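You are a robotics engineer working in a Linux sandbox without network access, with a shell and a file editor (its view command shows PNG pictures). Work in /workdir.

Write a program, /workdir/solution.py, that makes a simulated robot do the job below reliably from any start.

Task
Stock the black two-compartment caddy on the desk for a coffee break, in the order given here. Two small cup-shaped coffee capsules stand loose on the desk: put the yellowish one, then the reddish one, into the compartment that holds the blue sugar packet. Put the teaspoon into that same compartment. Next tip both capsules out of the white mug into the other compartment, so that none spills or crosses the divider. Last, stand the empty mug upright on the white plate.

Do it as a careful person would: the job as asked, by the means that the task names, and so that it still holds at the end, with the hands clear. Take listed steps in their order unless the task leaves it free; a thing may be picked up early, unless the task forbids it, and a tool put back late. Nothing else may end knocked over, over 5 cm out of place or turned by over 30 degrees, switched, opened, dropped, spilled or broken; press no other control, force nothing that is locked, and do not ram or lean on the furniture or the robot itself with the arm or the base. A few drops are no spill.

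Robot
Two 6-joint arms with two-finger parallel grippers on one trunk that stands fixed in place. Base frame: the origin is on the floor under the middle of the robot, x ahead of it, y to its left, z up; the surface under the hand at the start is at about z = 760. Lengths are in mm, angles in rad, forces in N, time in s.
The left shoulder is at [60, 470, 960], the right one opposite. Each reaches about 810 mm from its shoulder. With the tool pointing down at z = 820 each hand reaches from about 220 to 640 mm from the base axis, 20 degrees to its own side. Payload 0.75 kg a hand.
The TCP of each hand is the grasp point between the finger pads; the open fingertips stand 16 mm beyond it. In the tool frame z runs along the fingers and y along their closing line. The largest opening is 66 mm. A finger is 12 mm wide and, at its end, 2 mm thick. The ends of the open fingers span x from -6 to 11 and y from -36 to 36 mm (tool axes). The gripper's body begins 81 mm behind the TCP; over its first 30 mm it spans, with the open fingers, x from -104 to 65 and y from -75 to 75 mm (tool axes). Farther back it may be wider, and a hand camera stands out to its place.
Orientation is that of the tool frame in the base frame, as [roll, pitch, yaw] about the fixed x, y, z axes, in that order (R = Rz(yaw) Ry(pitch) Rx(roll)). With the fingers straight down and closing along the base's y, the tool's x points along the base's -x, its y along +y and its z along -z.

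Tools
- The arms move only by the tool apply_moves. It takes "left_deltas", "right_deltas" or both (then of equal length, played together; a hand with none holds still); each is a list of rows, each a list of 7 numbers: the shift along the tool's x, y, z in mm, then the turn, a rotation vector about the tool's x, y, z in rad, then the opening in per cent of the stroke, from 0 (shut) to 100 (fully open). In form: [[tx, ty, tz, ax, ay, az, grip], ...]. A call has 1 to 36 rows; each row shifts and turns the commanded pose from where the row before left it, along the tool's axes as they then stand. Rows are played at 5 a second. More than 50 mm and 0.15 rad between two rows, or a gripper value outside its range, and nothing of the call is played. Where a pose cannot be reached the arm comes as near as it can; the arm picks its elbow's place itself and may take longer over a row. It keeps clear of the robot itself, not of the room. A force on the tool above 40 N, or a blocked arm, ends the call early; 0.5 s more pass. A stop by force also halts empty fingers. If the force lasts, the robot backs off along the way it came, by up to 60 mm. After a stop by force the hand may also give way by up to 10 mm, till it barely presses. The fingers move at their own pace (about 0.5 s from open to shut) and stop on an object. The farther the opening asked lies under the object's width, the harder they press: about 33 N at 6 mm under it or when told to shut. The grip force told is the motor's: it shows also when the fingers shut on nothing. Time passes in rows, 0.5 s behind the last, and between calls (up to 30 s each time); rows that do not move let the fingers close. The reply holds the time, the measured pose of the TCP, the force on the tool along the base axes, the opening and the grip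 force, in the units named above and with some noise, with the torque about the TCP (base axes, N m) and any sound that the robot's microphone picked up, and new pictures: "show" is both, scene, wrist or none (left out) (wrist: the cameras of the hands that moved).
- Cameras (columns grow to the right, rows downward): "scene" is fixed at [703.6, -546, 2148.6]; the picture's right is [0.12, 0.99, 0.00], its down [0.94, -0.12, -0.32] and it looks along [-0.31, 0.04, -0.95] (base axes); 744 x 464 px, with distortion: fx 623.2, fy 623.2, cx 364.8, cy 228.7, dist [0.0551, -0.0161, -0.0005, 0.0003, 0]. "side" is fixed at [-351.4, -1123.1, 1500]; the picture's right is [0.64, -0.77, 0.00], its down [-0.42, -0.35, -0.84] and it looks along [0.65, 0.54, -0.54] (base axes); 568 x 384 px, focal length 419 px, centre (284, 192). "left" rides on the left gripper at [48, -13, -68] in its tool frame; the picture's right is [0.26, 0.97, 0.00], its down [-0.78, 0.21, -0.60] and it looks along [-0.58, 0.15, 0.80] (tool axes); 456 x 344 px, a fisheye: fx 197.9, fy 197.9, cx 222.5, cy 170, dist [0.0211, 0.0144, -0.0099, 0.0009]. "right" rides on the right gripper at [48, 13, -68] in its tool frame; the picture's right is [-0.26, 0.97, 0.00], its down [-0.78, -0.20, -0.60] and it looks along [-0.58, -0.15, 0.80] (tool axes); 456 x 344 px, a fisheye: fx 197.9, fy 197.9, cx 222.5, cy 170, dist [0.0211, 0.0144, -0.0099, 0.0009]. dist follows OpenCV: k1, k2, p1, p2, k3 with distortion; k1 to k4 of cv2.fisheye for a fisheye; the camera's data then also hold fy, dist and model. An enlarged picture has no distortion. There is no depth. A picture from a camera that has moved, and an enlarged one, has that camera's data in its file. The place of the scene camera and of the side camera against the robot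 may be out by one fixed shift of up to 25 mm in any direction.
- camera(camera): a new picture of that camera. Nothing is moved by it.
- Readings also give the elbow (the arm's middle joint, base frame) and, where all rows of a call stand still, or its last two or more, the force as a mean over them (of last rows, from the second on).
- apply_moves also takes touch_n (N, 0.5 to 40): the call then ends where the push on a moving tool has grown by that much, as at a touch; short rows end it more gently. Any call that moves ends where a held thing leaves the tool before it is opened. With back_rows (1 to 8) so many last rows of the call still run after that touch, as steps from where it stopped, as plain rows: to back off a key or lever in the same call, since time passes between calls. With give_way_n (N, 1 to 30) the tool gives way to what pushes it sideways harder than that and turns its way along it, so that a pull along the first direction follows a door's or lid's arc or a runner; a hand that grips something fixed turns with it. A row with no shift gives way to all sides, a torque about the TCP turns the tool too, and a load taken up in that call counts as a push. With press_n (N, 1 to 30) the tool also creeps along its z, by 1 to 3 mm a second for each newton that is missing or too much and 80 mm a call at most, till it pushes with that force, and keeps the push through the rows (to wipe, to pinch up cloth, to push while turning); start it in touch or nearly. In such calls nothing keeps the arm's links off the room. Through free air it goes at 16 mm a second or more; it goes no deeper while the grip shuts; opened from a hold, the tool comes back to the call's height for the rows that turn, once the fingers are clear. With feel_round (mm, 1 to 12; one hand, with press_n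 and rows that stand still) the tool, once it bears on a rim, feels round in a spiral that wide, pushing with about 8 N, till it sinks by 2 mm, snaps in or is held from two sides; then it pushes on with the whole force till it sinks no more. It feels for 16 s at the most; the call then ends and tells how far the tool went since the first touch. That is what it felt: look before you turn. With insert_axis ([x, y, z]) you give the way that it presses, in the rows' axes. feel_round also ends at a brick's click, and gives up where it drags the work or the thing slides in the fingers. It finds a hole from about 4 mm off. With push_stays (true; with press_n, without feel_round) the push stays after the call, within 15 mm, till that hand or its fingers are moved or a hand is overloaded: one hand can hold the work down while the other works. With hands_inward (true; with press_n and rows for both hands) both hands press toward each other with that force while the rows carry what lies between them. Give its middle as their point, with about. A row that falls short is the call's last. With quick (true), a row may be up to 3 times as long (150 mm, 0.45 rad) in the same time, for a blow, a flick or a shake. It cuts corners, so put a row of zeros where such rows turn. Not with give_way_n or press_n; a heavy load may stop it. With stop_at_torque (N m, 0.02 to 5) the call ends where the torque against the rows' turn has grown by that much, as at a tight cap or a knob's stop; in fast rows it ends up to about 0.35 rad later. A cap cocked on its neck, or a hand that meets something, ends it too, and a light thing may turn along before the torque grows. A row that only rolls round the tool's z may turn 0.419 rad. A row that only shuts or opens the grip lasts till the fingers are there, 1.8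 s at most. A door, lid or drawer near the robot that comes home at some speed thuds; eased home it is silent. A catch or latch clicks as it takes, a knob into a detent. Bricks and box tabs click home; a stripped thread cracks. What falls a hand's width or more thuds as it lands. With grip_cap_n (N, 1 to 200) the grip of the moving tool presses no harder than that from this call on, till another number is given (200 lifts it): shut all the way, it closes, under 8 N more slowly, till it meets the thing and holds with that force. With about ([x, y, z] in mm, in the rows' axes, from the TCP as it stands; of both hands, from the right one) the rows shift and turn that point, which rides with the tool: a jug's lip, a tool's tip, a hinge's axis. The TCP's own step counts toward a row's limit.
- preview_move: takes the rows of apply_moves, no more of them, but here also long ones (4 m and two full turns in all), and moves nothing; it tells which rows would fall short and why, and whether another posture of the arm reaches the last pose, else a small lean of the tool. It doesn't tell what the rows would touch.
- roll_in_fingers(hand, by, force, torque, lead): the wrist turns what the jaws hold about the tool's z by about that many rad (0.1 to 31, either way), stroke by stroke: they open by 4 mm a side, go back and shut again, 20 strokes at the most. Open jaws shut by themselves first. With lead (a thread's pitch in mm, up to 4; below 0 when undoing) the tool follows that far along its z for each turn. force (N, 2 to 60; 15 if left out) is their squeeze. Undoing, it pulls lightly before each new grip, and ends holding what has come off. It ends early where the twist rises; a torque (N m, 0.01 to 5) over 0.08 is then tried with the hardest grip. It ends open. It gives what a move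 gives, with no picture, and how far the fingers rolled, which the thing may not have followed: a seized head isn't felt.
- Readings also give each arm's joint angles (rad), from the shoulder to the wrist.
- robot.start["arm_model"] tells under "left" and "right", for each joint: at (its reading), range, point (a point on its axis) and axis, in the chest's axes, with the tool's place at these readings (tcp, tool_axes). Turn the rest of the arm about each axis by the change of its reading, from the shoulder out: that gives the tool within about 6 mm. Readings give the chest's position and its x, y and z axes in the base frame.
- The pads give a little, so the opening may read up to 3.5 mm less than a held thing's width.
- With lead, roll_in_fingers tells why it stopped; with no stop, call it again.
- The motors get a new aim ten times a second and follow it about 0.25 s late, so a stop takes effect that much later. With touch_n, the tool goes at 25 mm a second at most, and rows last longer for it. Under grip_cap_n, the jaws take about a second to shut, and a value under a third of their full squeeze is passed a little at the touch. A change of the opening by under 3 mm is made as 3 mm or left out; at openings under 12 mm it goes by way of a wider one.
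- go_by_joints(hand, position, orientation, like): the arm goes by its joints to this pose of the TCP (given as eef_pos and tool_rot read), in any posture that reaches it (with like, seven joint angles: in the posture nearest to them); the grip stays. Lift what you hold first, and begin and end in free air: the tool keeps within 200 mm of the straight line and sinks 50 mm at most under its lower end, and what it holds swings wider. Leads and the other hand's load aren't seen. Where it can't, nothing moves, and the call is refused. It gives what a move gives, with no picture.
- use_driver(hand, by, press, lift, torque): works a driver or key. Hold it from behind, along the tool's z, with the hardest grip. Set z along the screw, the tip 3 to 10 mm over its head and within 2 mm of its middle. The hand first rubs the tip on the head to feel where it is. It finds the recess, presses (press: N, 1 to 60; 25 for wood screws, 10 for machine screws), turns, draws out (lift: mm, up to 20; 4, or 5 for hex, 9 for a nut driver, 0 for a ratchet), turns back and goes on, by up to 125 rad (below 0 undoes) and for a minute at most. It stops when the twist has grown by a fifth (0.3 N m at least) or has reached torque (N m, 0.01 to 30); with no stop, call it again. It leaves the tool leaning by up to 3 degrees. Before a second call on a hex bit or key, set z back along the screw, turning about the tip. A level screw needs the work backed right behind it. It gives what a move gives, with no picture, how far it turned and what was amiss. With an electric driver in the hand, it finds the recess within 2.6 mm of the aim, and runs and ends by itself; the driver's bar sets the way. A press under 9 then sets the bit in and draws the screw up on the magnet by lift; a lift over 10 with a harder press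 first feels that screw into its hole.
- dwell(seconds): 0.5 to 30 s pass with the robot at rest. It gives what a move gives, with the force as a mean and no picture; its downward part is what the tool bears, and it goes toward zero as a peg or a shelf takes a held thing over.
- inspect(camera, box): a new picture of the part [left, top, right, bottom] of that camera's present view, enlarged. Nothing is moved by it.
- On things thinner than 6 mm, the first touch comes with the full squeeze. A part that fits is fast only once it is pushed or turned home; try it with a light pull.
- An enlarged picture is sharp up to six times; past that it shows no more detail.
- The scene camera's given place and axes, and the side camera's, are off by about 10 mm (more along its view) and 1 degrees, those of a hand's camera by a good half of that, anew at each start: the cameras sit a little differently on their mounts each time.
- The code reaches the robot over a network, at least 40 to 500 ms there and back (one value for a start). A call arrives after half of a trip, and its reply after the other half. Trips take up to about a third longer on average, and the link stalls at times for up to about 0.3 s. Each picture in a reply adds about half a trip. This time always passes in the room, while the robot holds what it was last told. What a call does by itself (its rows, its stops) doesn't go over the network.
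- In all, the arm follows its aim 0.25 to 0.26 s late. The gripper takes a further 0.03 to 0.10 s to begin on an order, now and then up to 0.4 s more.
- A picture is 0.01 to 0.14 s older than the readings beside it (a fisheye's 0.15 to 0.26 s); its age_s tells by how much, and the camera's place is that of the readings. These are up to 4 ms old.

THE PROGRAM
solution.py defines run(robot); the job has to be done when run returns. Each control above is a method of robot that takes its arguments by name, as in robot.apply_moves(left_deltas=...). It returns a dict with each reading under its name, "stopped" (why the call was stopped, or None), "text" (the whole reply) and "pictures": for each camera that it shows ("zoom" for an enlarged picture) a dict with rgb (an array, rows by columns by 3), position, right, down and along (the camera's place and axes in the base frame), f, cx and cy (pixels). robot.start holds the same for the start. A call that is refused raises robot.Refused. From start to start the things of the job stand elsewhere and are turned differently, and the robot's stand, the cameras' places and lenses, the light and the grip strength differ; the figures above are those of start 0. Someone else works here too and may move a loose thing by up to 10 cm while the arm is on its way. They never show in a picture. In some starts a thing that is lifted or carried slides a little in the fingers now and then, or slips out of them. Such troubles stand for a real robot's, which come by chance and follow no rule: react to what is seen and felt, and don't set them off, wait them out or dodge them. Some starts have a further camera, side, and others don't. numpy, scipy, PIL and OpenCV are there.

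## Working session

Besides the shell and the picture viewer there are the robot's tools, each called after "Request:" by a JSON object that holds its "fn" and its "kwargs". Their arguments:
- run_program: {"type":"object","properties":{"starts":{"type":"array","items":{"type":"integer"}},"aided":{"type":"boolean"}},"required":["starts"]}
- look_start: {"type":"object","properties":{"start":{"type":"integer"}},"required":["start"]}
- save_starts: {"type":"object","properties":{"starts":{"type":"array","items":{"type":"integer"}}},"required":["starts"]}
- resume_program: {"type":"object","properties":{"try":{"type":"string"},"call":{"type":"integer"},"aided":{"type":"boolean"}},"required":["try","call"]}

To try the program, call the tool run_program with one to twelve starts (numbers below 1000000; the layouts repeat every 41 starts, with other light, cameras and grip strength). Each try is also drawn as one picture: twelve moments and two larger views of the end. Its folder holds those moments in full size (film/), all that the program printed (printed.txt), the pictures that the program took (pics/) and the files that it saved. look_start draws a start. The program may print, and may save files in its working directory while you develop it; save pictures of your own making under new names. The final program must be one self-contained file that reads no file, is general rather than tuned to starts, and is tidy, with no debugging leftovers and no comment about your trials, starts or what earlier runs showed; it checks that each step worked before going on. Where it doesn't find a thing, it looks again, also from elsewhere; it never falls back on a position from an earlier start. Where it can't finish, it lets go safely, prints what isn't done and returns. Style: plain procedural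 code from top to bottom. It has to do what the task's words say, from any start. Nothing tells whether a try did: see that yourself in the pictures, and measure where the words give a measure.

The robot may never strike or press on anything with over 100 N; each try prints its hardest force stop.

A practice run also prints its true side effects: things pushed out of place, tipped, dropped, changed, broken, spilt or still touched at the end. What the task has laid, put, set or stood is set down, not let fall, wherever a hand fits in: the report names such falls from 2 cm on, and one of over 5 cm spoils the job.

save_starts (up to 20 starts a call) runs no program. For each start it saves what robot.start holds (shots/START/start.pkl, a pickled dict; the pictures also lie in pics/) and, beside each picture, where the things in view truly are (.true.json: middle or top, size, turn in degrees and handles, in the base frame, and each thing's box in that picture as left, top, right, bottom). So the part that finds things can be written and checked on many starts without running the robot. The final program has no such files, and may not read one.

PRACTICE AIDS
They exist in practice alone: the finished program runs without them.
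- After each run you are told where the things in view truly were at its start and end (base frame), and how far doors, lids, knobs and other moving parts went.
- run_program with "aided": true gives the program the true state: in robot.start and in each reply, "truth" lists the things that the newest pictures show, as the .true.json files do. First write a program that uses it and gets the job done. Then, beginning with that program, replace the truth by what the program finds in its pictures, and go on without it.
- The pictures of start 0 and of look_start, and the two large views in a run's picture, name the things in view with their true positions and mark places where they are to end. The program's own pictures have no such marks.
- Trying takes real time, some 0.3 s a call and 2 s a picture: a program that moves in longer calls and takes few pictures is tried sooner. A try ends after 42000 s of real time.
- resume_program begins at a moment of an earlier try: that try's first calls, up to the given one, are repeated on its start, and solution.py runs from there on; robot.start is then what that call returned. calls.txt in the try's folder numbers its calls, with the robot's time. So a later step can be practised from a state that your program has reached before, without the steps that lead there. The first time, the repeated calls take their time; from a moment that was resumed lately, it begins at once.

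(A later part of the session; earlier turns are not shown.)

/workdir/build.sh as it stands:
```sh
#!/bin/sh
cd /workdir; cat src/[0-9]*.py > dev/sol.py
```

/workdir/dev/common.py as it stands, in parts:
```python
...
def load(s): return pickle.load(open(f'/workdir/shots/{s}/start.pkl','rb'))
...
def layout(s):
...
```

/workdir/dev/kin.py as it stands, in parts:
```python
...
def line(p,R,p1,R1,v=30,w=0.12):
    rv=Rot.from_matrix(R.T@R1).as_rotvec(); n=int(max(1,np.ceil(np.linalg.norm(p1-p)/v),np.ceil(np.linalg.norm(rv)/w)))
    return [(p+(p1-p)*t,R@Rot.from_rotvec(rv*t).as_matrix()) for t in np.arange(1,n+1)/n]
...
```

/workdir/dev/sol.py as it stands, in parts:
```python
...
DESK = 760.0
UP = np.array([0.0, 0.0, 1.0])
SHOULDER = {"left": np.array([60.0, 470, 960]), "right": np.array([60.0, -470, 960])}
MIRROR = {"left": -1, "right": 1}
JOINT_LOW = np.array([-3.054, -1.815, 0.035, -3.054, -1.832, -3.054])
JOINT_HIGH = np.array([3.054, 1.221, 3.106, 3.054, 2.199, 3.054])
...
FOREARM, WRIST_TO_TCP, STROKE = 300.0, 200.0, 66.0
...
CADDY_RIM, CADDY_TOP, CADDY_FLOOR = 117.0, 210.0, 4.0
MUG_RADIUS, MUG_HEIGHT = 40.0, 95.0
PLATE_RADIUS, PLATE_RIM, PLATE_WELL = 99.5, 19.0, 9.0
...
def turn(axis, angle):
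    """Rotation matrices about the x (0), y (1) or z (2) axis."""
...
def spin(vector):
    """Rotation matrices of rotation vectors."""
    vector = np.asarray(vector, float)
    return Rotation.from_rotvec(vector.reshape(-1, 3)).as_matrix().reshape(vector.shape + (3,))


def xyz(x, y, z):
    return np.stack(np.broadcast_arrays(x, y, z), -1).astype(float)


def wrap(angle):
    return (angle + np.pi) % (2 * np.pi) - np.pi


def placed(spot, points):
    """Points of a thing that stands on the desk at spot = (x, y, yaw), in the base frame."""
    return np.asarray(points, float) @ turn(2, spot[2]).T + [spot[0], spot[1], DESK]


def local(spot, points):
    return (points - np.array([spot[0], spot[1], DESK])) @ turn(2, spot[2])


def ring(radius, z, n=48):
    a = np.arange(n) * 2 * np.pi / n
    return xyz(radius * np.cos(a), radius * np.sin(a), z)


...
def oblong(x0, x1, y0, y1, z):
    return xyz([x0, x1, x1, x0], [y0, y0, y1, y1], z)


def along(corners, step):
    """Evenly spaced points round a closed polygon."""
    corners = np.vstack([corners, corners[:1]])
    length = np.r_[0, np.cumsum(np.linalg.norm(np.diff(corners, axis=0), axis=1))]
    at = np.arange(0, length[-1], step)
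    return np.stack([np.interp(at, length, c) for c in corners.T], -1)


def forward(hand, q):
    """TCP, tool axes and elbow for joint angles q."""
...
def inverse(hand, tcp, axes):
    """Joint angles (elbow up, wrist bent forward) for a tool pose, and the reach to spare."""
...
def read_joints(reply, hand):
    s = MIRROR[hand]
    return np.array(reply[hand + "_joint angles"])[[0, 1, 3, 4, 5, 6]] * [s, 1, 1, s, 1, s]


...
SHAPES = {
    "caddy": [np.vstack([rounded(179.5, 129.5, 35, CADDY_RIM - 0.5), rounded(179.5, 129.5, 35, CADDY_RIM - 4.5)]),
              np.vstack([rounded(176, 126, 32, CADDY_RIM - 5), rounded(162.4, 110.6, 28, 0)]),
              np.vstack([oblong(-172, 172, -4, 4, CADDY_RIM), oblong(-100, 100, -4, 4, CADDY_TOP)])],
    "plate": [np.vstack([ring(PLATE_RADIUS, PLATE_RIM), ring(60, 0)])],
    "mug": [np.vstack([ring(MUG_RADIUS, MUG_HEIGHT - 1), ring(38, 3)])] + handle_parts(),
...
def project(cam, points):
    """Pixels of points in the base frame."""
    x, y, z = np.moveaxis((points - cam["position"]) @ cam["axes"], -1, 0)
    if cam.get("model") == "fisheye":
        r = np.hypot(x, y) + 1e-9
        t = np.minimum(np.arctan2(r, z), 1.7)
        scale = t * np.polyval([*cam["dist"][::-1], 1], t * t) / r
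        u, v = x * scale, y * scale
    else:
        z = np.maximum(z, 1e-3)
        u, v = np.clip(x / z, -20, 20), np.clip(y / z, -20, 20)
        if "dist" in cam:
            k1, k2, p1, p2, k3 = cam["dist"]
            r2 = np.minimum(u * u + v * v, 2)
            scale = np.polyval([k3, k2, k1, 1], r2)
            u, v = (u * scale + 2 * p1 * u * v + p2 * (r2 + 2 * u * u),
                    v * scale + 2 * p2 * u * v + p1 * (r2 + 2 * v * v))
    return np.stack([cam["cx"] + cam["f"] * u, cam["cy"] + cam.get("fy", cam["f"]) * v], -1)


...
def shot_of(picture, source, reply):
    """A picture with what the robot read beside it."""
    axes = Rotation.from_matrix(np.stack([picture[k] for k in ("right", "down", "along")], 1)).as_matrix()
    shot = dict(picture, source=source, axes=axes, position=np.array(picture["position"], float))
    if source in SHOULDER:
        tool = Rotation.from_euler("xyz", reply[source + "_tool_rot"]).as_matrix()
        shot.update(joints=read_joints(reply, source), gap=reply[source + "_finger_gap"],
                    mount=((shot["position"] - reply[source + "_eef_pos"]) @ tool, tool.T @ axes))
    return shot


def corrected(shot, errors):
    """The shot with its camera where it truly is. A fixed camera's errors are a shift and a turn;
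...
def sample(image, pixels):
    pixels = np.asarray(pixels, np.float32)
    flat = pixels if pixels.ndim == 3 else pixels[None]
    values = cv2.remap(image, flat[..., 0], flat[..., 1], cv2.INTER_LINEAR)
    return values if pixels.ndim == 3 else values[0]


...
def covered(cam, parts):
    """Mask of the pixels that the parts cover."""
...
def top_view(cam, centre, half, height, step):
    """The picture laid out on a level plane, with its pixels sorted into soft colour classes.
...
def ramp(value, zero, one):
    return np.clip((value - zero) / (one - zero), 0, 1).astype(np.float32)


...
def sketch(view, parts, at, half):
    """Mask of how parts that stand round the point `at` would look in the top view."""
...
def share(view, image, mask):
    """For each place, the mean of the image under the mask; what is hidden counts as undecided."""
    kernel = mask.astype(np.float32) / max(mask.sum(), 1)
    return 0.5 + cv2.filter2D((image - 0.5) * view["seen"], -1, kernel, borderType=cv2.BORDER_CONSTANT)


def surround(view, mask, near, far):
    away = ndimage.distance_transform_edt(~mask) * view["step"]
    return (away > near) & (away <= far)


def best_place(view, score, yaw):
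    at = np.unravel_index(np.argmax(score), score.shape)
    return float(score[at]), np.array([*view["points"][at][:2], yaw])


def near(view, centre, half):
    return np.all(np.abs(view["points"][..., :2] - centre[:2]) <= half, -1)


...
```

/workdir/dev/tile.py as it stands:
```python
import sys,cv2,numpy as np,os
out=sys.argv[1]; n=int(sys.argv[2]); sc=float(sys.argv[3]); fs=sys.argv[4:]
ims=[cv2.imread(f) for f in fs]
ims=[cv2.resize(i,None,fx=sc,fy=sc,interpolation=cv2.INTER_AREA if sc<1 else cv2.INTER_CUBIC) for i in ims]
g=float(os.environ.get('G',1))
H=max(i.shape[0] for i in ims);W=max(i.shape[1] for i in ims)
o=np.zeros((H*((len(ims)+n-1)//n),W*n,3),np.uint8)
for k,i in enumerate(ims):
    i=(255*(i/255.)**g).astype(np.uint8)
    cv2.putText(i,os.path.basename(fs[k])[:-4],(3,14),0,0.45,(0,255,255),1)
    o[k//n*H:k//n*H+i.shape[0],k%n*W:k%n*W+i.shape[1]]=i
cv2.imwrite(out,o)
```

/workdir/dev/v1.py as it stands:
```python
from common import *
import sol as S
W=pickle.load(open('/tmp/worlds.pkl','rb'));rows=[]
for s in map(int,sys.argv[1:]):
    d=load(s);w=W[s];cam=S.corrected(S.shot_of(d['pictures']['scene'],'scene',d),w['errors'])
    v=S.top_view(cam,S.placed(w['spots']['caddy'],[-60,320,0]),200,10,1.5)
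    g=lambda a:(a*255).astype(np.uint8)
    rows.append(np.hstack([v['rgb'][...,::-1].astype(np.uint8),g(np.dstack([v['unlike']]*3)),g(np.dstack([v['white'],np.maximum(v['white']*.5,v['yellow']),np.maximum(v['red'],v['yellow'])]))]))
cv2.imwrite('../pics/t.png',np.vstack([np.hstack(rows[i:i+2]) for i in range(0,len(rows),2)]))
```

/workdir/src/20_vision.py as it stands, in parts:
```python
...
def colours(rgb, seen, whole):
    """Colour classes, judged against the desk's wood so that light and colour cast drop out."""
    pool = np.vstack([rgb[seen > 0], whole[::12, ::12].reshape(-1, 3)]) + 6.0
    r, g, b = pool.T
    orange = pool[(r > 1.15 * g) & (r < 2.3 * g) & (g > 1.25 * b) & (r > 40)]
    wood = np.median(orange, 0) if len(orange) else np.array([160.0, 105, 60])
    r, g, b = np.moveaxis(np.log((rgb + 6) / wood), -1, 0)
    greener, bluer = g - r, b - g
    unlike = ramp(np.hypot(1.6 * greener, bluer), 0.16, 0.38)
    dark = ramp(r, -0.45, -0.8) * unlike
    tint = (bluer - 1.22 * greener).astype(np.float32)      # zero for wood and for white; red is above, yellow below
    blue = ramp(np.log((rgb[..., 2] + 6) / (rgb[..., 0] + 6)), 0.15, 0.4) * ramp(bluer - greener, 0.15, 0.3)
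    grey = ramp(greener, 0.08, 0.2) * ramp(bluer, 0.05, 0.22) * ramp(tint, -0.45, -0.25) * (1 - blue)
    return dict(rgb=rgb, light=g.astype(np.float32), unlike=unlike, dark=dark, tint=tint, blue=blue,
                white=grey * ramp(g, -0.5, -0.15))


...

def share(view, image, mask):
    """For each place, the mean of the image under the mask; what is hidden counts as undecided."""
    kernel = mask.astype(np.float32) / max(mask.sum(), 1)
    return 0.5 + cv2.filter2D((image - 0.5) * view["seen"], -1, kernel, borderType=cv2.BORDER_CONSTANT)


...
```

View /workdir/pics/t.png

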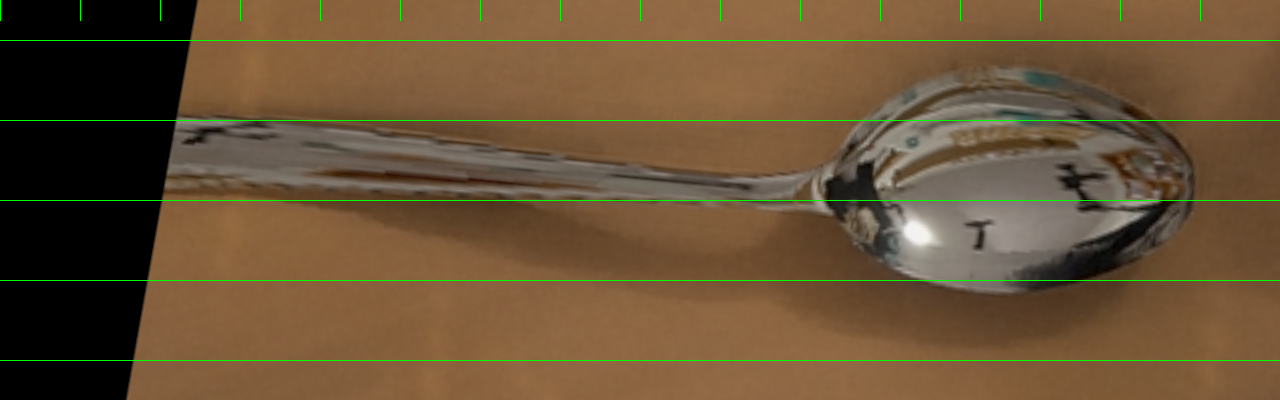

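```bash
cd /workdir && cat > src/25_small.py <<'E'

# ---------------------------------------------------------------- the small things

CAPSULE = [np.vstack([ring(17, 0, 12), ring(17, 2, 12)]), np.vstack([ring(14.5, 2, 12), ring(11.5, 27, 12)])]
SPOON = [np.vstack([ring(1, 10, 12) * [23, 14, 1] + [46, 0, 0], [46, 0, 0]]),
         np.vstack([oblong(8, 24, -2.5, 2.5, 12), oblong(-70, -52, -5, 5, 2)])]
SMALL = {"yellow capsule": CAPSULE, "red capsule": CAPSULE, "teaspoon": SPOON}
TINT = {"yellow capsule": -1, "red capsule": 1}


def silhouette(view, parts):
    """Mask of the top view's cells that the parts cover."""
    return sample(covered(view["cam"], parts), project(view["cam"], view["points"])) > 0.5


def large_parts(world, names=tuple(SHAPES)):
    return [placed(world["spots"][name], part) for name in names for part in SHAPES[name]]


def spot_small(world, cam, name, centre, half, step):
    """Likely places of a capsule or the spoon within `half` of `centre`, best first: [(score, spot)]."""
    size = 110 if name == "teaspoon" else 60
    view = top_view(cam, centre, np.add(half, size), 10, step)
    caddy = ndimage.binary_dilation(silhouette(view, large_parts(world, ["caddy"])), iterations=round(5 / step))
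    image = view["unlike"] * ~caddy
    view["seen"] = view["seen"] * ~ndimage.binary_erosion(caddy, iterations=round(5 / step))

    def match(yaw):
        parts = [part @ turn(2, yaw).T for part in SMALL[name]]
        whole = sketch(view, parts, centre, size)
        outside = share(view, image, surround(view, whole, 2 + step, 8 + step))
        if name == "teaspoon":
            return np.minimum(*[share(view, image, sketch(view, [p], centre, size)) for p in parts]) - outside
        tint = share(view, 0.5 + TINT[name] * view["tint"], whole) - 0.5
        return (share(view, image, whole) - outside) * ramp(tint, 0, 0.06)

    yaws = np.radians(np.arange(0, 360, 4)) if name == "teaspoon" else [0.0]
    score, facing = np.full(image.shape, -1.0), np.zeros(image.shape)
    for yaw in yaws:
        new = match(yaw)
        facing[new > score] = yaw
        score = np.maximum(score, new)
    score *= near(view, centre, half)
    found = []
    for _ in range(4):
        found.append(best_place(view, score, facing.flat[np.argmax(score)]))
        score[near(view, found[-1][1], size / 3)] = 0
    return found


def spot_sugar(world, cam):
    """Place of the blue packet in the caddy's frame, or None."""
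    view = top_view(cam, world["spots"]["caddy"], 230, CADDY_RIM, 3)
    at = local(world["spots"]["caddy"], view["points"])
    blue = view["blue"] * view["seen"] * np.all(np.abs(at[..., :2]) < [175, 125], -1)
    patches, count = ndimage.label(blue > 0.5)
    largest = max((patches == i + 1 for i in range(count)), key=np.sum, default=patches > 0)
    return at[largest].mean(0) if largest.sum() * view["step"] ** 2 > 600 else None

E
./build.sh; cd dev; cat > t_small.py <<'E'
from common import *
import sol as S,time
W=pickle.load(open('/tmp/worlds.pkl','rb'))
for s in range(60):
    d=load(s);w=W[s];L=layout(s);cam=S.corrected(S.shot_of(d['pictures']['scene'],'scene',d),w['errors'])
    c=w['spots']['caddy'];m=lambda p:S.placed(c,S.local(L['caddy'],np.r_[p[:2],760]))[:2]
    t=time.time();o=''
    for n in S.SMALL:
        f=S.spot_small(w,cam,n,c,[450,700],2.5)
        T=[m(p) for p in (L['caps'] if n!='teaspoon' else [L['spoon']])]
        e=min(np.linalg.norm(f[0][1][:2]-p) for p in T)
        o+=' | %.2f %.2f e%d'%(f[0][0],f[1][0],e)
    su=S.spot_sugar(w,cam)
    print(s,o,int(np.degrees(S.wrap(f[0][1][2]-L['spoon'][2]))),None if su is None else su[:2].round(),round(time.time()-t,1))
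E
python3 t_small.py
```

```text
0  | 0.90 0.45 e3 | 0.63 0.59 e521 | 0.66 0.52 e3 0 [105.  55.] 3.7
1  | 0.99 0.49 e3 | 0.87 0.64 e115 | 0.67 0.47 e5 0 [106.  54.] 3.7
2  | 0.91 0.58 e5 | 0.67 0.54 e4 | 0.84 0.49 e5 1 [105.  54.] 3.6
3  | 0.96 0.42 e4 | 0.93 0.84 e5 | 0.73 0.46 e9 -3 [104.  52.] 3.7
4  | 0.86 0.50 e3 | 0.95 0.61 e3 | 0.84 0.52 e5 0 [87. 53.] 3.8
5  | 0.96 0.45 e3 | 0.66 0.54 e4 | 0.80 0.44 e2 2 [112.  49.] 3.7
6  | 0.97 0.47 e2 | 0.72 0.66 e73 | 0.89 0.43 e3 -2 [104.  53.] 3.7
7  | 0.95 0.49 e1 | 0.61 0.46 e4 | 0.75 0.45 e2 0 [106.  58.] 3.7
8  | 0.97 0.49 e2 | 0.92 0.68 e1 | 0.72 0.44 e1 2 [94. 52.] 3.8
9  | 0.96 0.42 e2 | 0.94 0.61 e2 | 0.56 0.45 e3 0 [92. 53.] 3.7
10  | 0.98 0.42 e2 | 0.95 0.69 e4 | 0.77 0.55 e1 0 [108.  47.] 3.7
11  | 0.96 0.44 e4 | 0.94 0.62 e3 | 0.79 0.45 e6 0 [85. 53.] 3.8
12  | 0.97 0.48 e0 | 0.94 0.61 e0 | 0.72 0.71 e279 131 [94. 53.] 3.9
13  | 0.97 0.47 e0 | 0.56 0.53 e1 | 0.67 0.44 e4 4 None 3.8
14  | 0.98 0.43 e2 | 0.95 0.60 e3 | 0.74 0.49 e0 0 [91. 53.] 3.8
15  | 0.96 0.48 e4 | 0.68 0.66 e3 | 0.86 0.49 e3 3 [110.  51.] 3.8
16  | 0.98 0.48 e3 | 0.96 0.63 e5 | 0.51 0.47 e749 -53 [85. 56.] 3.7
17  | 0.97 0.48 e3 | 0.62 0.47 e3 | 0.84 0.47 e2 2 [106.  59.] 3.6
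18  | 0.98 0.46 e0 | 0.94 0.61 e0 | 0.50 0.49 e435 -162 [84. 55.] 3.7
19  | 0.97 0.45 e1 | 0.95 0.63 e2 | 0.78 0.70 e3 2 [90. 52.] 3.6
20  | 0.79 0.39 e3 | 0.86 0.57 e84 | 0.55 0.48 e9 0 [104.  50.] 3.7
21  | 0.88 0.50 e3 | 0.80 0.75 e55 | 0.73 0.45 e2 2 [117.  50.] 3.7
22  | 0.92 0.49 e6 | 0.64 0.53 e445 | 0.83 0.46 e8 -1 [99. 60.] 3.6
23  | 0.97 0.42 e1 | 0.95 0.72 e1 | 0.54 0.51 e812 -91 [87. 54.] 3.7
24  | 0.99 0.46 e4 | 0.82 0.71 e165 | 0.75 0.50 e7 4 [108.  54.] 3.8
25  | 0.98 0.47 e3 | 0.54 0.51 e135 | 0.81 0.47 e2 -2 [97. 55.] 3.8
26  | 0.97 0.45 e4 | 0.71 0.70 e2 | 0.75 0.48 e3 -2 [121.  55.] 3.7
27  | 0.95 0.40 e2 | 0.94 0.81 e2 | 0.65 0.46 e7 -1 [104.  52.] 3.7
28  | 0.89 0.46 e0 | 0.49 0.48 e507 | 0.75 0.48 e4 -1 [103.  57.] 3.7
29  | 0.86 0.49 e4 | 0.46 0.45 e841 | 0.81 0.49 e5 2 [112.  53.] 3.7
30  | 0.99 0.45 e2 | 0.57 0.57 e180 | 0.77 0.49 e4 -2 [103.  58.] 3.7
31  | 0.92 0.58 e3 | 0.85 0.77 e168 | 0.77 0.48 e1 0 [92. 67.] 3.7
32  | 0.94 0.62 e0 | 0.54 0.51 e634 | 0.70 0.47 e4 1 [104.  58.] 3.9
33  | 0.95 0.49 e1 | 0.47 0.47 e832 | 0.76 0.44 e3 -1 [107.  63.] 3.9
34  | 0.96 0.47 e3 | 0.88 0.50 e4 | 0.79 0.45 e4 1 [105.  55.] 3.8
35  | 0.97 0.45 e7 | 0.87 0.70 e6 | 0.52 0.51 e7 0 [83. 64.] 3.8
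36  | 0.99 0.48 e3 | 0.72 0.51 e3 | 0.80 0.44 e3 0 [97. 62.] 3.7
37  | 0.93 0.64 e3 | 0.82 0.65 e58 | 0.76 0.46 e3 0 [97. 59.] 3.7
38  | 0.98 0.45 e6 | 0.96 0.88 e5 | 0.76 0.55 e5 -2 [103.  56.] 3.6
39  | 0.99 0.44 e1 | 0.96 0.87 e1 | 0.75 0.48 e3 4 [105.  55.] 3.6
40  | 0.98 0.48 e7 | 0.82 0.76 e133 | 0.81 0.46 e4 1 None 3.6
41  | 0.99 0.45 e4 | 0.89 0.75 e135 | 0.82 0.45 e6 0 [107.  56.] 3.6
42  | 0.99 0.48 e3 | 0.87 0.49 e1 | 0.64 0.46 e5 0 [102.  63.] 3.6
43  | 0.97 0.47 e4 | 0.50 0.48 e4 | 0.83 0.43 e6 1 [100.  61.] 3.7
44  | 0.95 0.42 e8 | 0.91 0.78 e7 | 0.80 0.44 e10 -3 [102.  51.] 3.7
45  | 0.96 0.54 e2 | 0.97 0.87 e3 | 0.78 0.44 e0 0 [102.  59.] 3.7
46  | 0.99 0.49 e0 | 0.92 0.65 e195 | 0.76 0.49 e5 -2 [91. 50.] 3.7
47  | 0.89 0.48 e2 | 0.96 0.86 e3 | 0.88 0.44 e4 -2 [105.  53.] 3.7
48  | 0.93 0.61 e3 | 0.50 0.49 e451 | 0.74 0.46 e5 0 [108.  53.] 3.6
49  | 0.93 0.48 e3 | 0.94 0.61 e2 | 0.69 0.50 e2 2 [88. 52.] 3.7
50  | 0.95 0.36 e0 | 0.93 0.71 e2 | 0.72 0.44 e2 0 [113.  57.] 3.8
51  | 0.98 0.38 e2 | 0.96 0.86 e2 | 0.85 0.47 e4 0 [105.  54.] 3.9
52  | 0.99 0.43 e2 | 0.90 0.81 e119 | 0.89 0.46 e4 0 [106.  54.] 3.8
53  | 0.98 0.48 e3 | 0.66 0.60 e3 | 0.46 0.45 e704 32 [98. 56.] 3.7
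54  | 0.97 0.48 e3 | 0.53 0.49 e517 | 0.70 0.46 e0 0 [107.  54.] 3.6
55  | 0.96 0.47 e2 | 0.95 0.65 e2 | 0.74 0.46 e3 0 [76. 54.] 3.6
56  | 0.97 0.46 e5 | 0.68 0.61 e525 | 0.89 0.50 e8 3 None 3.6
57  | 0.98 0.48 e2 | 0.95 0.63 e3 | 0.63 0.54 e7 0 [91. 50.] 3.6
58  | 0.98 0.53 e2 | 0.96 0.62 e0 | 0.88 0.72 e2 0 [93. 55.] 3.7
59  | 1.00 0.46 e2 | 0.98 0.90 e4 | 0.73 0.44 e5 -1 [101.  54.] 3.6
```

```bash
cd /workdir/dev && sed -i "s/g(np.dstack(\[v\['white'\].*$/g(np.dstack([v['white']*.6,S.ramp(v['tint'],0,-.2),S.ramp(abs(v['tint']),0,.2)]))]))/" v1.py && python3 v1.py 1 20 29 33 16 18 23 53 && cd .. && python3 dev/tile.py pics/t2.png 3 0.7 shots/{13,40,56}/pics/000_scene.png
```

```text
(no output)
```

View /workdir/pics/t.png

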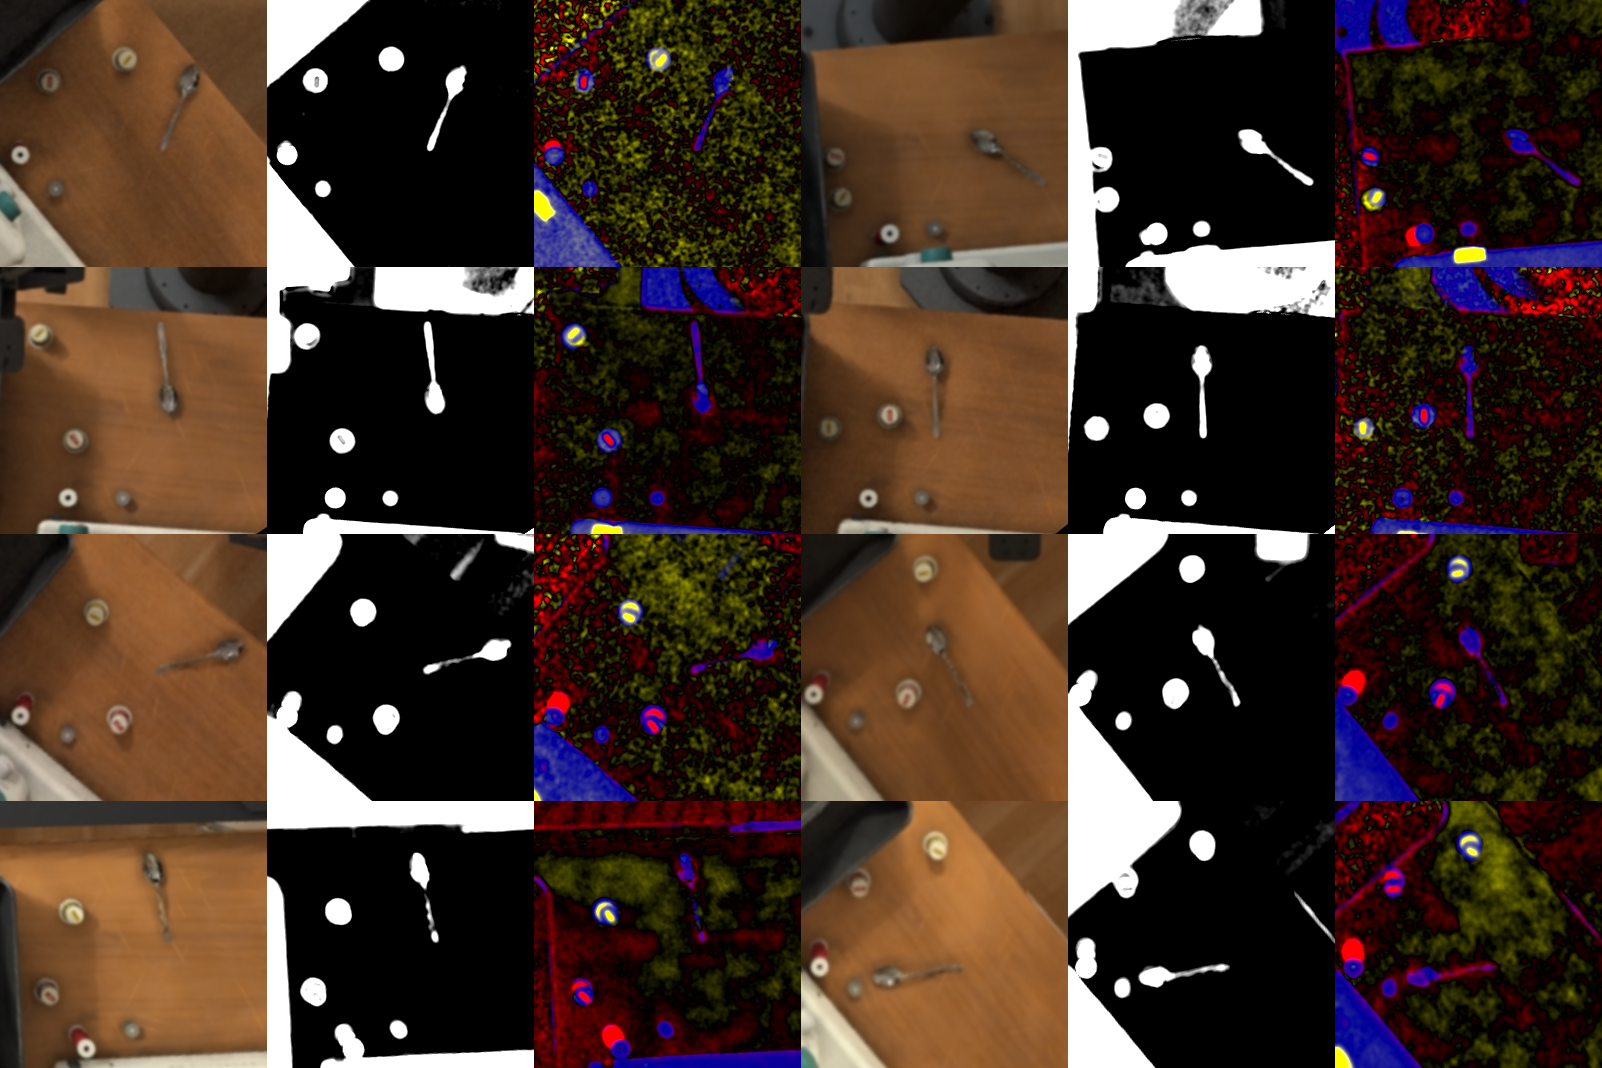

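View /workdir/pics/t2.png

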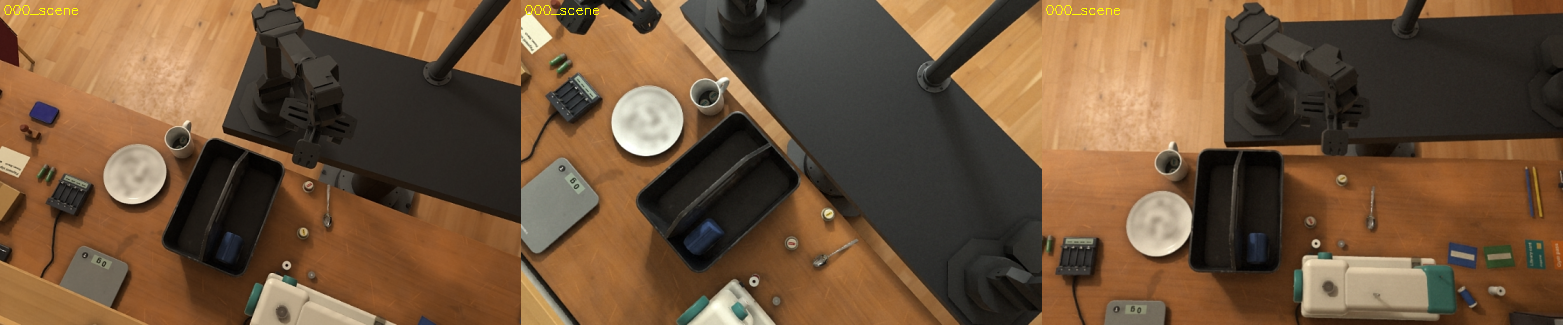

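```bash
cd /workdir && python3 - <<'E'
s=open('src/20_vision.py').read()
s=s.replace("    blue = ramp(np.log((rgb[..., 2] + 6) / (rgb[..., 0] + 6)), 0.15, 0.4) * ramp(bluer - greener, 0.15, 0.3)\n","    blue = ramp(greener + bluer, 1.1, 1.3) * ramp(tint, -0.45, -0.3)\n")
s=s.replace("white=grey * ramp(g, -0.5, -0.15))","white=grey * ramp(g, -0.5, -0.15), pale=ramp(greener + bluer, 0.05, 0.6))")
s=s.replace('''def share(view, image, mask):
    """For each place, the mean of the image under the mask; what is hidden counts as undecided."""''','''def share(view, image, mask, hidden=0.5):
    """For each place, the mean of the image under the mask; what isn't seen counts as `hidden`."""''')
s=s.replace("return 0.5 + cv2.filter2D((image - 0.5) *","return hidden + cv2.filter2D((image - hidden) *")
open('src/20_vision.py','w').write(s)
s=open('src/25_small.py').read()
a=s.index('    image = view["unlike"] * ~caddy');b=s.index('    yaws = np.radians')
s=s[:a]+'''    image, pale = np.maximum(view["unlike"], view["pale"]) * ~caddy, view["pale"] * ~caddy
    view["seen"] = view["seen"] * ~caddy

    def match(yaw):
        parts = [sketch(view, [part @ turn(2, yaw).T], centre, size) for part in SMALL[name]]
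        whole = parts[0] | parts[1]
        outside = share(view, image, surround(view, whole, 2 + step, 8 + step), 0.2)
        if name == "teaspoon":
            return np.sqrt(np.abs(share(view, image, parts[0], 0.3) * share(view, image, parts[1], 0.3))) - 1.5 * outside
        rows, cols = np.indices(whole.shape) - np.reshape(ndimage.center_of_mass(whole), (2, 1, 1))
        sector = np.floor(np.arctan2(rows, cols) * 3 / np.pi) % 6
        pale_all_round = np.min([share(view, pale, whole & (sector == i), 0.3) for i in range(6)], 0)
        tint = share(view, np.clip(TINT[name] * view["tint"], -0.5, 0.5), surround(view, ~whole, 4, 99), 0)
        return (share(view, image, whole) - outside) * ramp(pale_all_round, 0, 0.45) * ramp(tint, 0, 0.045)

'''+s[b:]
open('src/25_small.py','w').write(s)
E
./build.sh; cd dev; cat > t_small.py <<'E'
from common import *
import sol as S,time
from multiprocessing import Pool
W=pickle.load(open('/tmp/worlds.pkl','rb'))
def one(s):
    d=load(s);w=W[s];L=layout(s);cam=S.corrected(S.shot_of(d['pictures']['scene'],'scene',d),w['errors'])
    c=w['spots']['caddy'];m=lambda p:S.placed(c,S.local(L['caddy'],np.r_[p[:2],760]))[:2]
    o=[]
    for n in S.SMALL:
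        f=S.spot_small(w,cam,n,c,[450,700],2.5)
        T=[m(p) for p in (L['caps'] if n!='teaspoon' else [L['spoon']])]
        ok=[min(np.linalg.norm(k[1][:2]-p) for p in T)<15 for k in f]
        o+=[max([k[0] for k,g in zip(f,ok) if g],default=0),max([k[0] for k,g in zip(f,ok) if not g],default=0)]
    su=S.spot_sugar(w,cam)
    return [s]+o+([0,0] if su is None else list(su[:2]))
R=np.array(Pool(2).map(one,range(60)))
print(R.min(0),np.median(R,0),R.max(0),sep='\n');print(R[(R[:,1:7:2]<R[:,2:7:2]+.05).any(1)])
E
python3 t_small.py
```

```text
[ 0.    0.75  0.38  0.7   0.46  0.59  0.28 86.21 52.96]
[ 29.5    0.96   0.48   0.92   0.64   0.81   0.41 106.64  57.05]
[ 59.     0.99   0.67   0.98   0.89   0.9    0.64 111.84  69.82]
[[ 20.     0.84   0.38   0.7    0.83   0.71   0.43 107.63  55.12]
 [ 21.     0.77   0.5    0.81   0.8    0.76   0.31 107.94  56.17]]
```

```bash
cd /workdir && cat >> src/25_small.py <<'E'

def map_clutter(world, cam):
    """Note what else stands on the desk: narrow things count as low, broad bright ones as tall."""
    view = top_view(cam, world["spots"]["caddy"], 800, 0, 4)
    ours = ndimage.binary_dilation(silhouette(view, large_parts(world)), iterations=4)
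    on_desk = local(world["spots"]["caddy"], view["points"])[..., 0] > -150
    other = ndimage.binary_opening((view["unlike"] * (1 - view["dark"]) * view["seen"] > 0.7) & ~ours & on_desk)
    core = ndimage.distance_transform_edt(ndimage.binary_fill_holes(other)) * view["step"] > 40
    patches, count = ndimage.label(core)
    bright = [i for i in range(1, count + 1) if np.percentile(view["light"][patches == i], 75) > 0.35]
    tall = other & (ndimage.distance_transform_edt(~np.isin(patches, bright)) * view["step"] < 60)
    world["clutter"] = dict(view=view, layers=[(other, 50), (tall, 350)])


def erase_clutter(world, name):
    """Take a small thing of the job out of the clutter."""
    clutter = world["clutter"]
    mask = silhouette(clutter["view"], [placed(world["spots"][name], part) for part in SMALL[name]])
    keep = ~ndimage.binary_dilation(mask, iterations=4)
    clutter["layers"] = [(layer & keep, height) for layer, height in clutter["layers"]]

E
cat > src/30_plan.py <<'E'

# ---------------------------------------------------------------- keeping clear

FINGERS_DOWN = turn(1, np.pi)
SIGHT = np.array([-0.75, 0, 0.66])          # where the hand camera sees past the fingers, tool frame
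NOTHING = np.zeros((0, 4))


def balls(points, radius=0):
    points = np.reshape(points, (-1, 3))
    return np.c_[points, np.broadcast_to(radius, len(points))]


def skin(*sections):
    """Points on the surface that runs through the given polygons."""
    points = list(sections)
    for a, b in zip(sections, sections[1:]):
        points += [along(p, 12) for p in np.linspace(a, b, 2 + int(np.abs(b - a).max() // 20))]
    return np.unique(np.vstack(points), axis=0)


FINGER = skin(oblong(-2, 9, 0, 2, 16), oblong(-20, 18, 4, 23, -34), oblong(-28, 26, 5, 25, -56))
PALM = np.vstack([
    balls(skin(oblong(-21, 19, -75, 75, -80), oblong(-21, 28, -75, 75, -105))),
    balls(oblong(-37, -24, -10, 10, -93)),
    balls(skin(*[xyz([-102, -58, -69, -112], y, [-100, -119, -145, -126]) for y in (-24, 24)])),
    balls([[-12, 0, -125], [10, 0, -165], [0, 0, -200]], [28, 36, 42])])


def outside_box(x, y, half_x, half_y, radius):
    """Signed distance from a rectangle with round corners."""
    x, y = np.abs(x) - half_x + radius, np.abs(y) - half_y + radius
    return joined(x, y) - radius


def joined(a, b):
    """Signed distance from where two signed distances, at right angles, are both negative."""
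    return np.sqrt(np.maximum(a, 0) ** 2 + np.maximum(b, 0) ** 2) + np.minimum(np.maximum(a, b), 0)


def obstacles(world, without=()):
    """A function that gives the distance of points from all that the hand must not touch."""
    spots, view = world["spots"], world["clutter"]["view"]
    sizes = {"plate": (100, 100, 100, PLATE_RIM), "mug": (40, 40, 40, MUG_HEIGHT), "teaspoon": (70, 12, 12, 14),
             "yellow capsule": (17, 17, 17, 31), "red capsule": (17, 17, 17, 31)}
    blocks = [(spots[name], *size) for name, size in sizes.items() if name in spots and name not in without]
    blocks += [([-10, 0, 0], 190, 625, 0, 75), *[([*s[:2], 0], 70, 70, 70, 240) for s in SHOULDER.values()]]
    if "mug" not in without:
        blocks.append(([*placed(spots["mug"], [58, 0, 0])[:2], spots["mug"][2]], 20, 9, 5, 86))
    if "sugar" in world:
        blocks.append(([*placed(spots["caddy"], world["sugar"])[:2], spots["caddy"][2]], 48, 35, 10, 145))
    layers = [((ndimage.distance_transform_edt(~mask) - ndimage.distance_transform_edt(mask)) * view["step"], height)
              for mask, height in world["clutter"]["layers"] if mask.any()]
    eye, corner = view["cam"]["position"], view["points"][0, 0]

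    def seen_from(spot, x, y):
        c, s = float(np.cos(spot[2])), float(np.sin(spot[2]))
        x, y = x - float(spot[0]), y - float(spot[1])
        return c * x + s * y, c * y - s * x

    def distance(points):
        x, y, z = (points - DESK * UP).reshape(-1, 3).T.astype(np.float32, order="C")
        u, v = seen_from(spots["caddy"], x, y)
        flare = np.clip(z / CADDY_RIM, 0, 1)
        ridge = np.maximum(z - CADDY_TOP, 0.79 * (np.abs(u) - 100) + 0.61 * (z - CADDY_TOP))
        away = [joined(np.abs(outside_box(u, v, 160 + 15 * flare, 109.5 + 16.5 * flare, 30)) - 2, z - CADDY_RIM),
                joined(np.abs(outside_box(u, v, 177, 127, 33)) - 3, np.abs(z - CADDY_RIM + 3) - 3),
                joined(np.abs(v) - 4, np.maximum(ridge, np.abs(u) - 175))]
        away += [joined(outside_box(*seen_from(spot, x, y), *size), z - top) for spot, *size, top in blocks]
        stretch = (eye[2] - DESK) / (eye[2] - DESK - z)
        cells = [tuple(np.clip((c - corner[i]) / view["step"] + 0.5, 0, len(view["seen"]) - 1).astype(int)
                       for i, c in enumerate(xy))
                 for xy in ((x, y), (eye[0] + (x - eye[0]) * stretch, eye[1] + (y - eye[1]) * stretch))]
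        away += [joined(np.maximum(flat[cells[0]], flat[cells[1]]), z - top) for flat, top in layers]
        away.append(z + 30 * ("desk" in without))
        return np.min(away, 0).reshape(points.shape[:-1])

    return distance


def clearance(distance, hand, q, gap, load=NOTHING):
    """How near the hand, its load (balls in the tool frame) and the forearm come to anything."""
    tcp, axes, elbow = forward(hand, q)
    fingers = FINGER + [0, gap / 2, 0]
    body = np.vstack([PALM, balls(fingers), balls(fingers * [1, -1, 1]), [51, 17 * MIRROR[hand], -88, 15]])
    forearm = np.linspace(tcp - WRIST_TO_TCP * axes[..., 2], elbow, 6)
    least = distance(forearm).min(0) - 36
    for part in (body, load):
        if part.size:
            points = tcp[..., None, :] + part[..., :3] @ np.swapaxes(axes, -1, -2)
            least = np.minimum(least, (distance(points) - part[..., 3]).min(-1))
    return least


def tight(slack):
    """A cost that fades where there is slack and grows steadily where there is none."""
    return np.exp(-np.maximum(slack, 0)) + 3 * np.maximum(-slack, 0)


def judge(world, distance, hand, tcp, axes, gap, load=NOTHING, wanted=10):
    """Joint angles, cost and least slack (in mm; negative where it can't be done) of tool poses."""
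    q, reach = inverse(hand, tcp, axes)
    read = q - world["errors"][hand][:6]
    margin = np.minimum(np.minimum(read - JOINT_LOW, JOINT_HIGH - read).min(-1) - 0.04, q[..., 4] - 0.12)
    clear = clearance(distance, hand, q, gap, load)
    cost = tight(clear / wanted) + 0.7 * tight(margin / 0.08) + 0.7 * tight((reach - 6) / 10)
    return q, cost, np.minimum(np.minimum(clear, 200 * margin), reach - 3)


def search(cost, middle, half, count=400):
    """The values within `half` of `middle` for which the cost is lowest, by random tries that close in."""
    random = np.random.default_rng(0)
    tries = random.uniform(-1, 1, (count, len(middle)))
    costs = cost(middle + half * tries)
    for spread in (0.3, 0.2, 0.15, 0.1, 0.07, 0.05, 0.03):
        best = np.argsort(costs)[:count // 40]
        new = np.clip(random.normal(np.repeat(tries[best], 10, 0), spread), -1, 1)
        tries, costs = np.vstack([tries[best], new]), np.r_[costs[best], cost(middle + half * new)]
    return middle + half * tries[np.argmin(costs)]


def choose(option, ranges, count=400):
    """The best plan. option(*values) describes many plans at once: a dict of arrays, one of them their cost."""
    low, high = np.transpose(ranges)
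    best = search(lambda x: option(*x.T)["cost"], (low + high) / 2, (high - low) / 2, count)
    return {key: value[0] for key, value in option(*best[:, None]).items()}


def hand_down(yaw, pitch, roll=0):
    """Tool axes: fingers down, turned about the upright, then leaned along and across the fingers' width."""
    return turn(2, yaw) @ turn(0, roll) @ turn(1, pitch) @ FINGERS_DOWN


def carried(axes, vectors):
    return (axes @ np.asarray(vectors, float)[..., None])[..., 0]


def plan_way(world, hand, goal):
    """A smooth way in joint angles from where the arm is to the goal, well clear of everything."""
    arm, distance = world["arms"][hand], obstacles(world, [world["arms"][hand]["holds"]])
    ends = np.array([joints(world, hand), goal])
    tcp, axes, _ = forward(hand, ends)
    gap = max(world["reply"][hand + "_finger_gap"], arm["opening"])
    offset = world["errors"][hand][:6]

    def curve(bends, t):
        a, b = np.moveaxis(bends, -2, 0)[..., None, :]
        return (1 - t) ** 3 * ends[0] + 3 * (1 - t) ** 2 * t * a + 3 * (1 - t) * t ** 2 * b + t ** 3 * ends[1]

    def option(*shifts):
        bends = inverse(hand, tcp + np.stack(shifts, -1).reshape(-1, 2, 3), axes)[0]
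        bends[..., 3::2] = ends[:, 3::2] + wrap(bends[..., 3::2] - ends[:, 3::2])
        bends = np.clip(bends, JOINT_LOW + offset + 0.05, JOINT_HIGH + offset - 0.05)
        q = curve(bends, np.linspace(0.04, 0.96, 16)[:, None])
        way, tool, _ = forward(hand, q)
        clear = clearance(distance, hand, q, gap, arm["load"])
        cost = tight((clear - 10) / 10).sum(1) + np.linalg.norm(np.diff(way, axis=1), axis=2).sum(1) / 1000
        if arm["upright"] is not None:
            cost += tight((carried(tool, arm["upright"])[..., 2].min(1) - 0.3) / 0.05)
        return dict(bends=bends, cost=cost, clear=clear.min(1))

    plain = option(*np.zeros((6, 1)))
    easy = plain["clear"][0] > 45 and arm["upright"] is None
    bends = plain["bends"][0] if easy else choose(option, [(-120, 120), (-120, 120), (0, 320)] * 2, 80)["bends"]
    return curve(bends, np.linspace(0, 1, 80)[:, None])


def viewpoints(world, hand, target, near_far, count, steep=0.65):
    """Postures, as unlike as may be, from which the hand camera looks down at the target."""
    random = np.random.default_rng(0)
    down, bearing, roll = random.uniform([np.arcsin(steep), -np.pi, -np.pi], [1.5, np.pi, np.pi], (1500, 3)).T
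    axes = turn(2, bearing) @ turn(1, down + np.pi / 2) @ turn(2, roll) @ turn(1, -np.arctan2(SIGHT[0], SIGHT[2]))
    tcp = target - random.uniform(*near_far, (1500, 1)) * carried(axes, SIGHT) - carried(axes, [48, 0, -68])
    q, cost, _ = judge(world, obstacles(world, [world["arms"][hand]["holds"]]), hand, tcp, axes, STROKE,
                       world["arms"][hand]["load"], wanted=35)
    cost += tight((tcp[:, 0] - 100) / 30) + tight((-0.2 - axes[:, 2, 2]) / 0.1) + tight((1.9 - np.abs(q[:, 3])) / 0.1)
    cost += tight((np.linalg.norm((tcp - SHOULDER[hand])[:, :2], axis=1) - 170) / 20)
    q = q[np.argsort(cost)[:40]]
    chosen = [q[np.argmin(np.linalg.norm(q - joints(world, hand), axis=1))]]
    while len(chosen) < count:
        apart = np.linalg.norm((q[:, None] - chosen) * [2, 2, 2, 1.5, 1.5, 0.7], axis=2).min(1)
        chosen.append(q[np.argmax(apart)])
    return chosen

E
cat > src/35_move.py <<'E'

# ---------------------------------------------------------------- moving and looking

DEAD_BAND = np.array([4, 30, 10, 5, 7, 5]) / 1000      # by how much a joint's command turns back before the joint does


class Trouble(Exception):
    """A step went wrong and may be tried again."""


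def joints(world, hand):
    """The arm's true joint angles."""
    return read_joints(world["reply"], hand) + world["errors"][hand][:6]


def pose(world, hand):
    return forward(hand, joints(world, hand))[:2]


def rows_between(hand, q):
    """Shifts and turns, in the tool's axes, from each posture to the next."""
    tcp, axes, _ = forward(hand, q)
    back = np.swapaxes(axes[:-1], 1, 2)
    return np.c_[carried(back, np.diff(tcp, axis=0)), Rotation.from_matrix(back @ axes[1:]).as_rotvec()]


def row_sizes(rows, shift, angle):
    return np.maximum(np.linalg.norm(rows[:, :3], axis=1) / shift, np.linalg.norm(rows[:, 3:], axis=1) / angle)


def follow(world, hand, way, pace=30, rest=1, **options):
    """Move through true joint angles at `pace` mm a row. The commands lead each joint by its sag and friction."""
    arm = world["arms"][hand]
    way = np.vstack([joints(world, hand), way])
    sizes = np.maximum(row_sizes(rows_between(hand, way), pace, min(pace / 200, 0.13)),
                       np.abs(np.diff(way, axis=0)).max(1) / 0.15)
    at = np.r_[0, np.cumsum(sizes + 1e-9)]
    way = np.stack([np.interp(np.linspace(0, at[-1], int(at[-1]) + 2), at, q) for q in way.T], 1)
    last, sag, commands = way[0], arm["command"] - way[0] - arm["play"], [arm["command"]]
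    for q in way[1:]:
        moves = np.abs(q - last) > 0.002
        arm["play"], last = np.where(moves, np.sign(q - last) * DEAD_BAND / 2, arm["play"]), np.where(moves, q, last)
        step = np.array([commands[-1], np.clip(last + sag + arm["play"], JOINT_LOW, JOINT_HIGH)])
        commands += list(np.linspace(*step, 2 + int(row_sizes(rows_between(hand, step), 48, 0.145)[0]))[1:])
    grip = 100 * arm["opening"] / STROKE
    rows = [[*row, grip] for row in rows_between(hand, np.array(commands + commands[-1:] * rest)).tolist()]
    for first in range(0, len(rows), 36):
        reply = world["reply"] = world["robot"].apply_moves(**{hand + "_deltas": rows[first:first + 36]}, **options)
        if reply["stopped"]:
            arm.update(command=read_joints(reply, hand), play=np.zeros(6))
            raise Trouble(reply["stopped"])
    arm["command"] = commands[-1]


def travel(world, hand, goal):
    follow(world, hand, plan_way(world, hand, goal), 25 if world["arms"][hand]["holds"] else 35)


def straight(world, hand, tcp, axes, pace=12, **options):
    """Move the tool along a straight line."""
    now = joints(world, hand)
    start, tool, _ = forward(hand, now)
    t = np.linspace(0, 1, 12)[:, None]
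    way = inverse(hand, start + t * (tcp - start), tool @ spin(t * Rotation.from_matrix(tool.T @ axes).as_rotvec()))[0]
    way[:, 2] = np.maximum(way[:, 2], 0.35)
    follow(world, hand, np.unwrap(np.vstack([now, way]), axis=0), pace, **options)


def settle(world, hand, tcp, axes, within=2.5):
    """Correct the tool's place till it is there."""
    for _ in range(4):
        if np.linalg.norm(pose(world, hand)[0] - tcp) < within:
            break
        straight(world, hand, tcp, axes)


def set_fingers(world, hand, opening, rest=3, **options):
    world["arms"][hand]["opening"] = opening
    follow(world, hand, joints(world, hand), rest=rest, **options)
    return world["reply"][hand + "_finger_gap"]


def snap(world, source):
    """A new shot of the scene camera or of a hand's."""
    return shot_of(world["robot"].camera(camera=source)["pictures"][source], source, world["reply"])


def look(world, source):
    return corrected(snap(world, source), world["errors"])


def enlarge(world, cam, point, radius):
    """An enlarged shot of what lies within `radius` of a point."""
    pixels = project(cam, point + ring(radius, 0, 16) @ cam["axes"].T)
    size = np.array(cam["rgb"].shape[1::-1])
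    low = np.clip(pixels.min(0), 0, size - 40)
    box = [int(v) for v in np.r_[low, np.clip(pixels.max(0), low + 40, size)]]
    picture = world["robot"].inspect(camera=cam["source"], box=box)["pictures"]["zoom"]
    return shot_of(picture, cam["source"], world["reply"])

E
./build.sh; cd dev; cat > t_clut.py <<'E'
from common import *
import sol as S,time
W=pickle.load(open('/tmp/worlds.pkl','rb'));ims=[];o=[]
def full(s):
    d=load(s);w=dict(W[s]);w['spots']=dict(w['spots']);L=layout(s);cam=S.corrected(S.shot_of(d['pictures']['scene'],'scene',d),w['errors'])
    # put the world into the true frame
    c=w['spots']['caddy'];t=L['caddy'];R=S.turn(2,t[2]-c[2])
    cam=dict(cam,position=S.placed(t,S.local(c,cam['position'])),axes=R@cam['axes'])
    w['spots']=dict(caddy=t,mug=L['mug'],plate=np.r_[L['plate'],0])
    S.map_clutter(w,cam);w['sugar']=S.spot_sugar(w,cam)
    y=S.spot_small(w,cam,'yellow capsule',t,[450,700],2.5)[0][1]
    caps=sorted(L['caps'],key=lambda p:np.linalg.norm(p-y[:2]))
    w['spots'].update({'yellow capsule':np.r_[caps[0],0],'red capsule':np.r_[caps[1],0],'teaspoon':L['spoon']})
    for n in S.SMALL: S.erase_clutter(w,n)
    w['reply']=d;w['arms']={h:dict(holds=None,load=S.NOTHING,upright=None,opening=66) for h in S.SHOULDER}
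    return w
if __name__=='__main__':
  for s in range(60):
    w=full(s);c=w['spots']['caddy'];D=S.obstacles(w,list(S.SMALL)+['desk'])
    u=np.arange(-200,200,2.)
    o.append([s]+[u[np.argmax(D(S.placed(c,S.xyz(u,v,z)))<=0)] for v in (250,400) for z in (60,150,270)])
    if s<12:
        v=w['clutter']['view'];im=v['rgb'][...,::-1].astype(np.uint8).copy()
        im[w['clutter']['layers'][0][0]]=(0,255,0);im[w['clutter']['layers'][1][0]]=(0,0,255);ims.append(im[50:-50])
  o=np.array(o);print(o.min(0),np.median(o,0),o.max(0),sep='\n');print(o[(o[:,1:]<40).any(1)|(o[:,1:]>150).any(1)])
  cv2.imwrite('../pics/t.png',np.vstack([np.hstack(ims[i:i+4]) for i in range(0,12,4)]))
E
python3 t_clut.py
```

```text
[   0.  108.  106.  102. -200. -200. -200.]
[ 29.5 122.  122.  125.  124.  126.  126. ]
[ 59. 146. 146. 160. 134. 138. 152.]
[[  13.  136.  140.  144.  122.  130. -200.]
 [  17.  126.  126.  134. -200. -200. -200.]
 [  22.  128.  128.  160.  128.  128.  128.]
 [  25.  124.  124.  124. -200. -200. -200.]
 [  30.  124.  124.  138. -200. -200. -200.]
 [  32.  122.  122.  122. -200. -200. -200.]
 [  40.  124.  124.  132. -200. -200. -200.]
 [  42.  124.  124.  134. -200. -200. -200.]
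 [  45.  126.  126.  132. -200. -200. -200.]
 [  48.  122.  132.  152.  124.  136.  152.]
 [  56.  138.  146.  152.  134.  138.  148.]]
```

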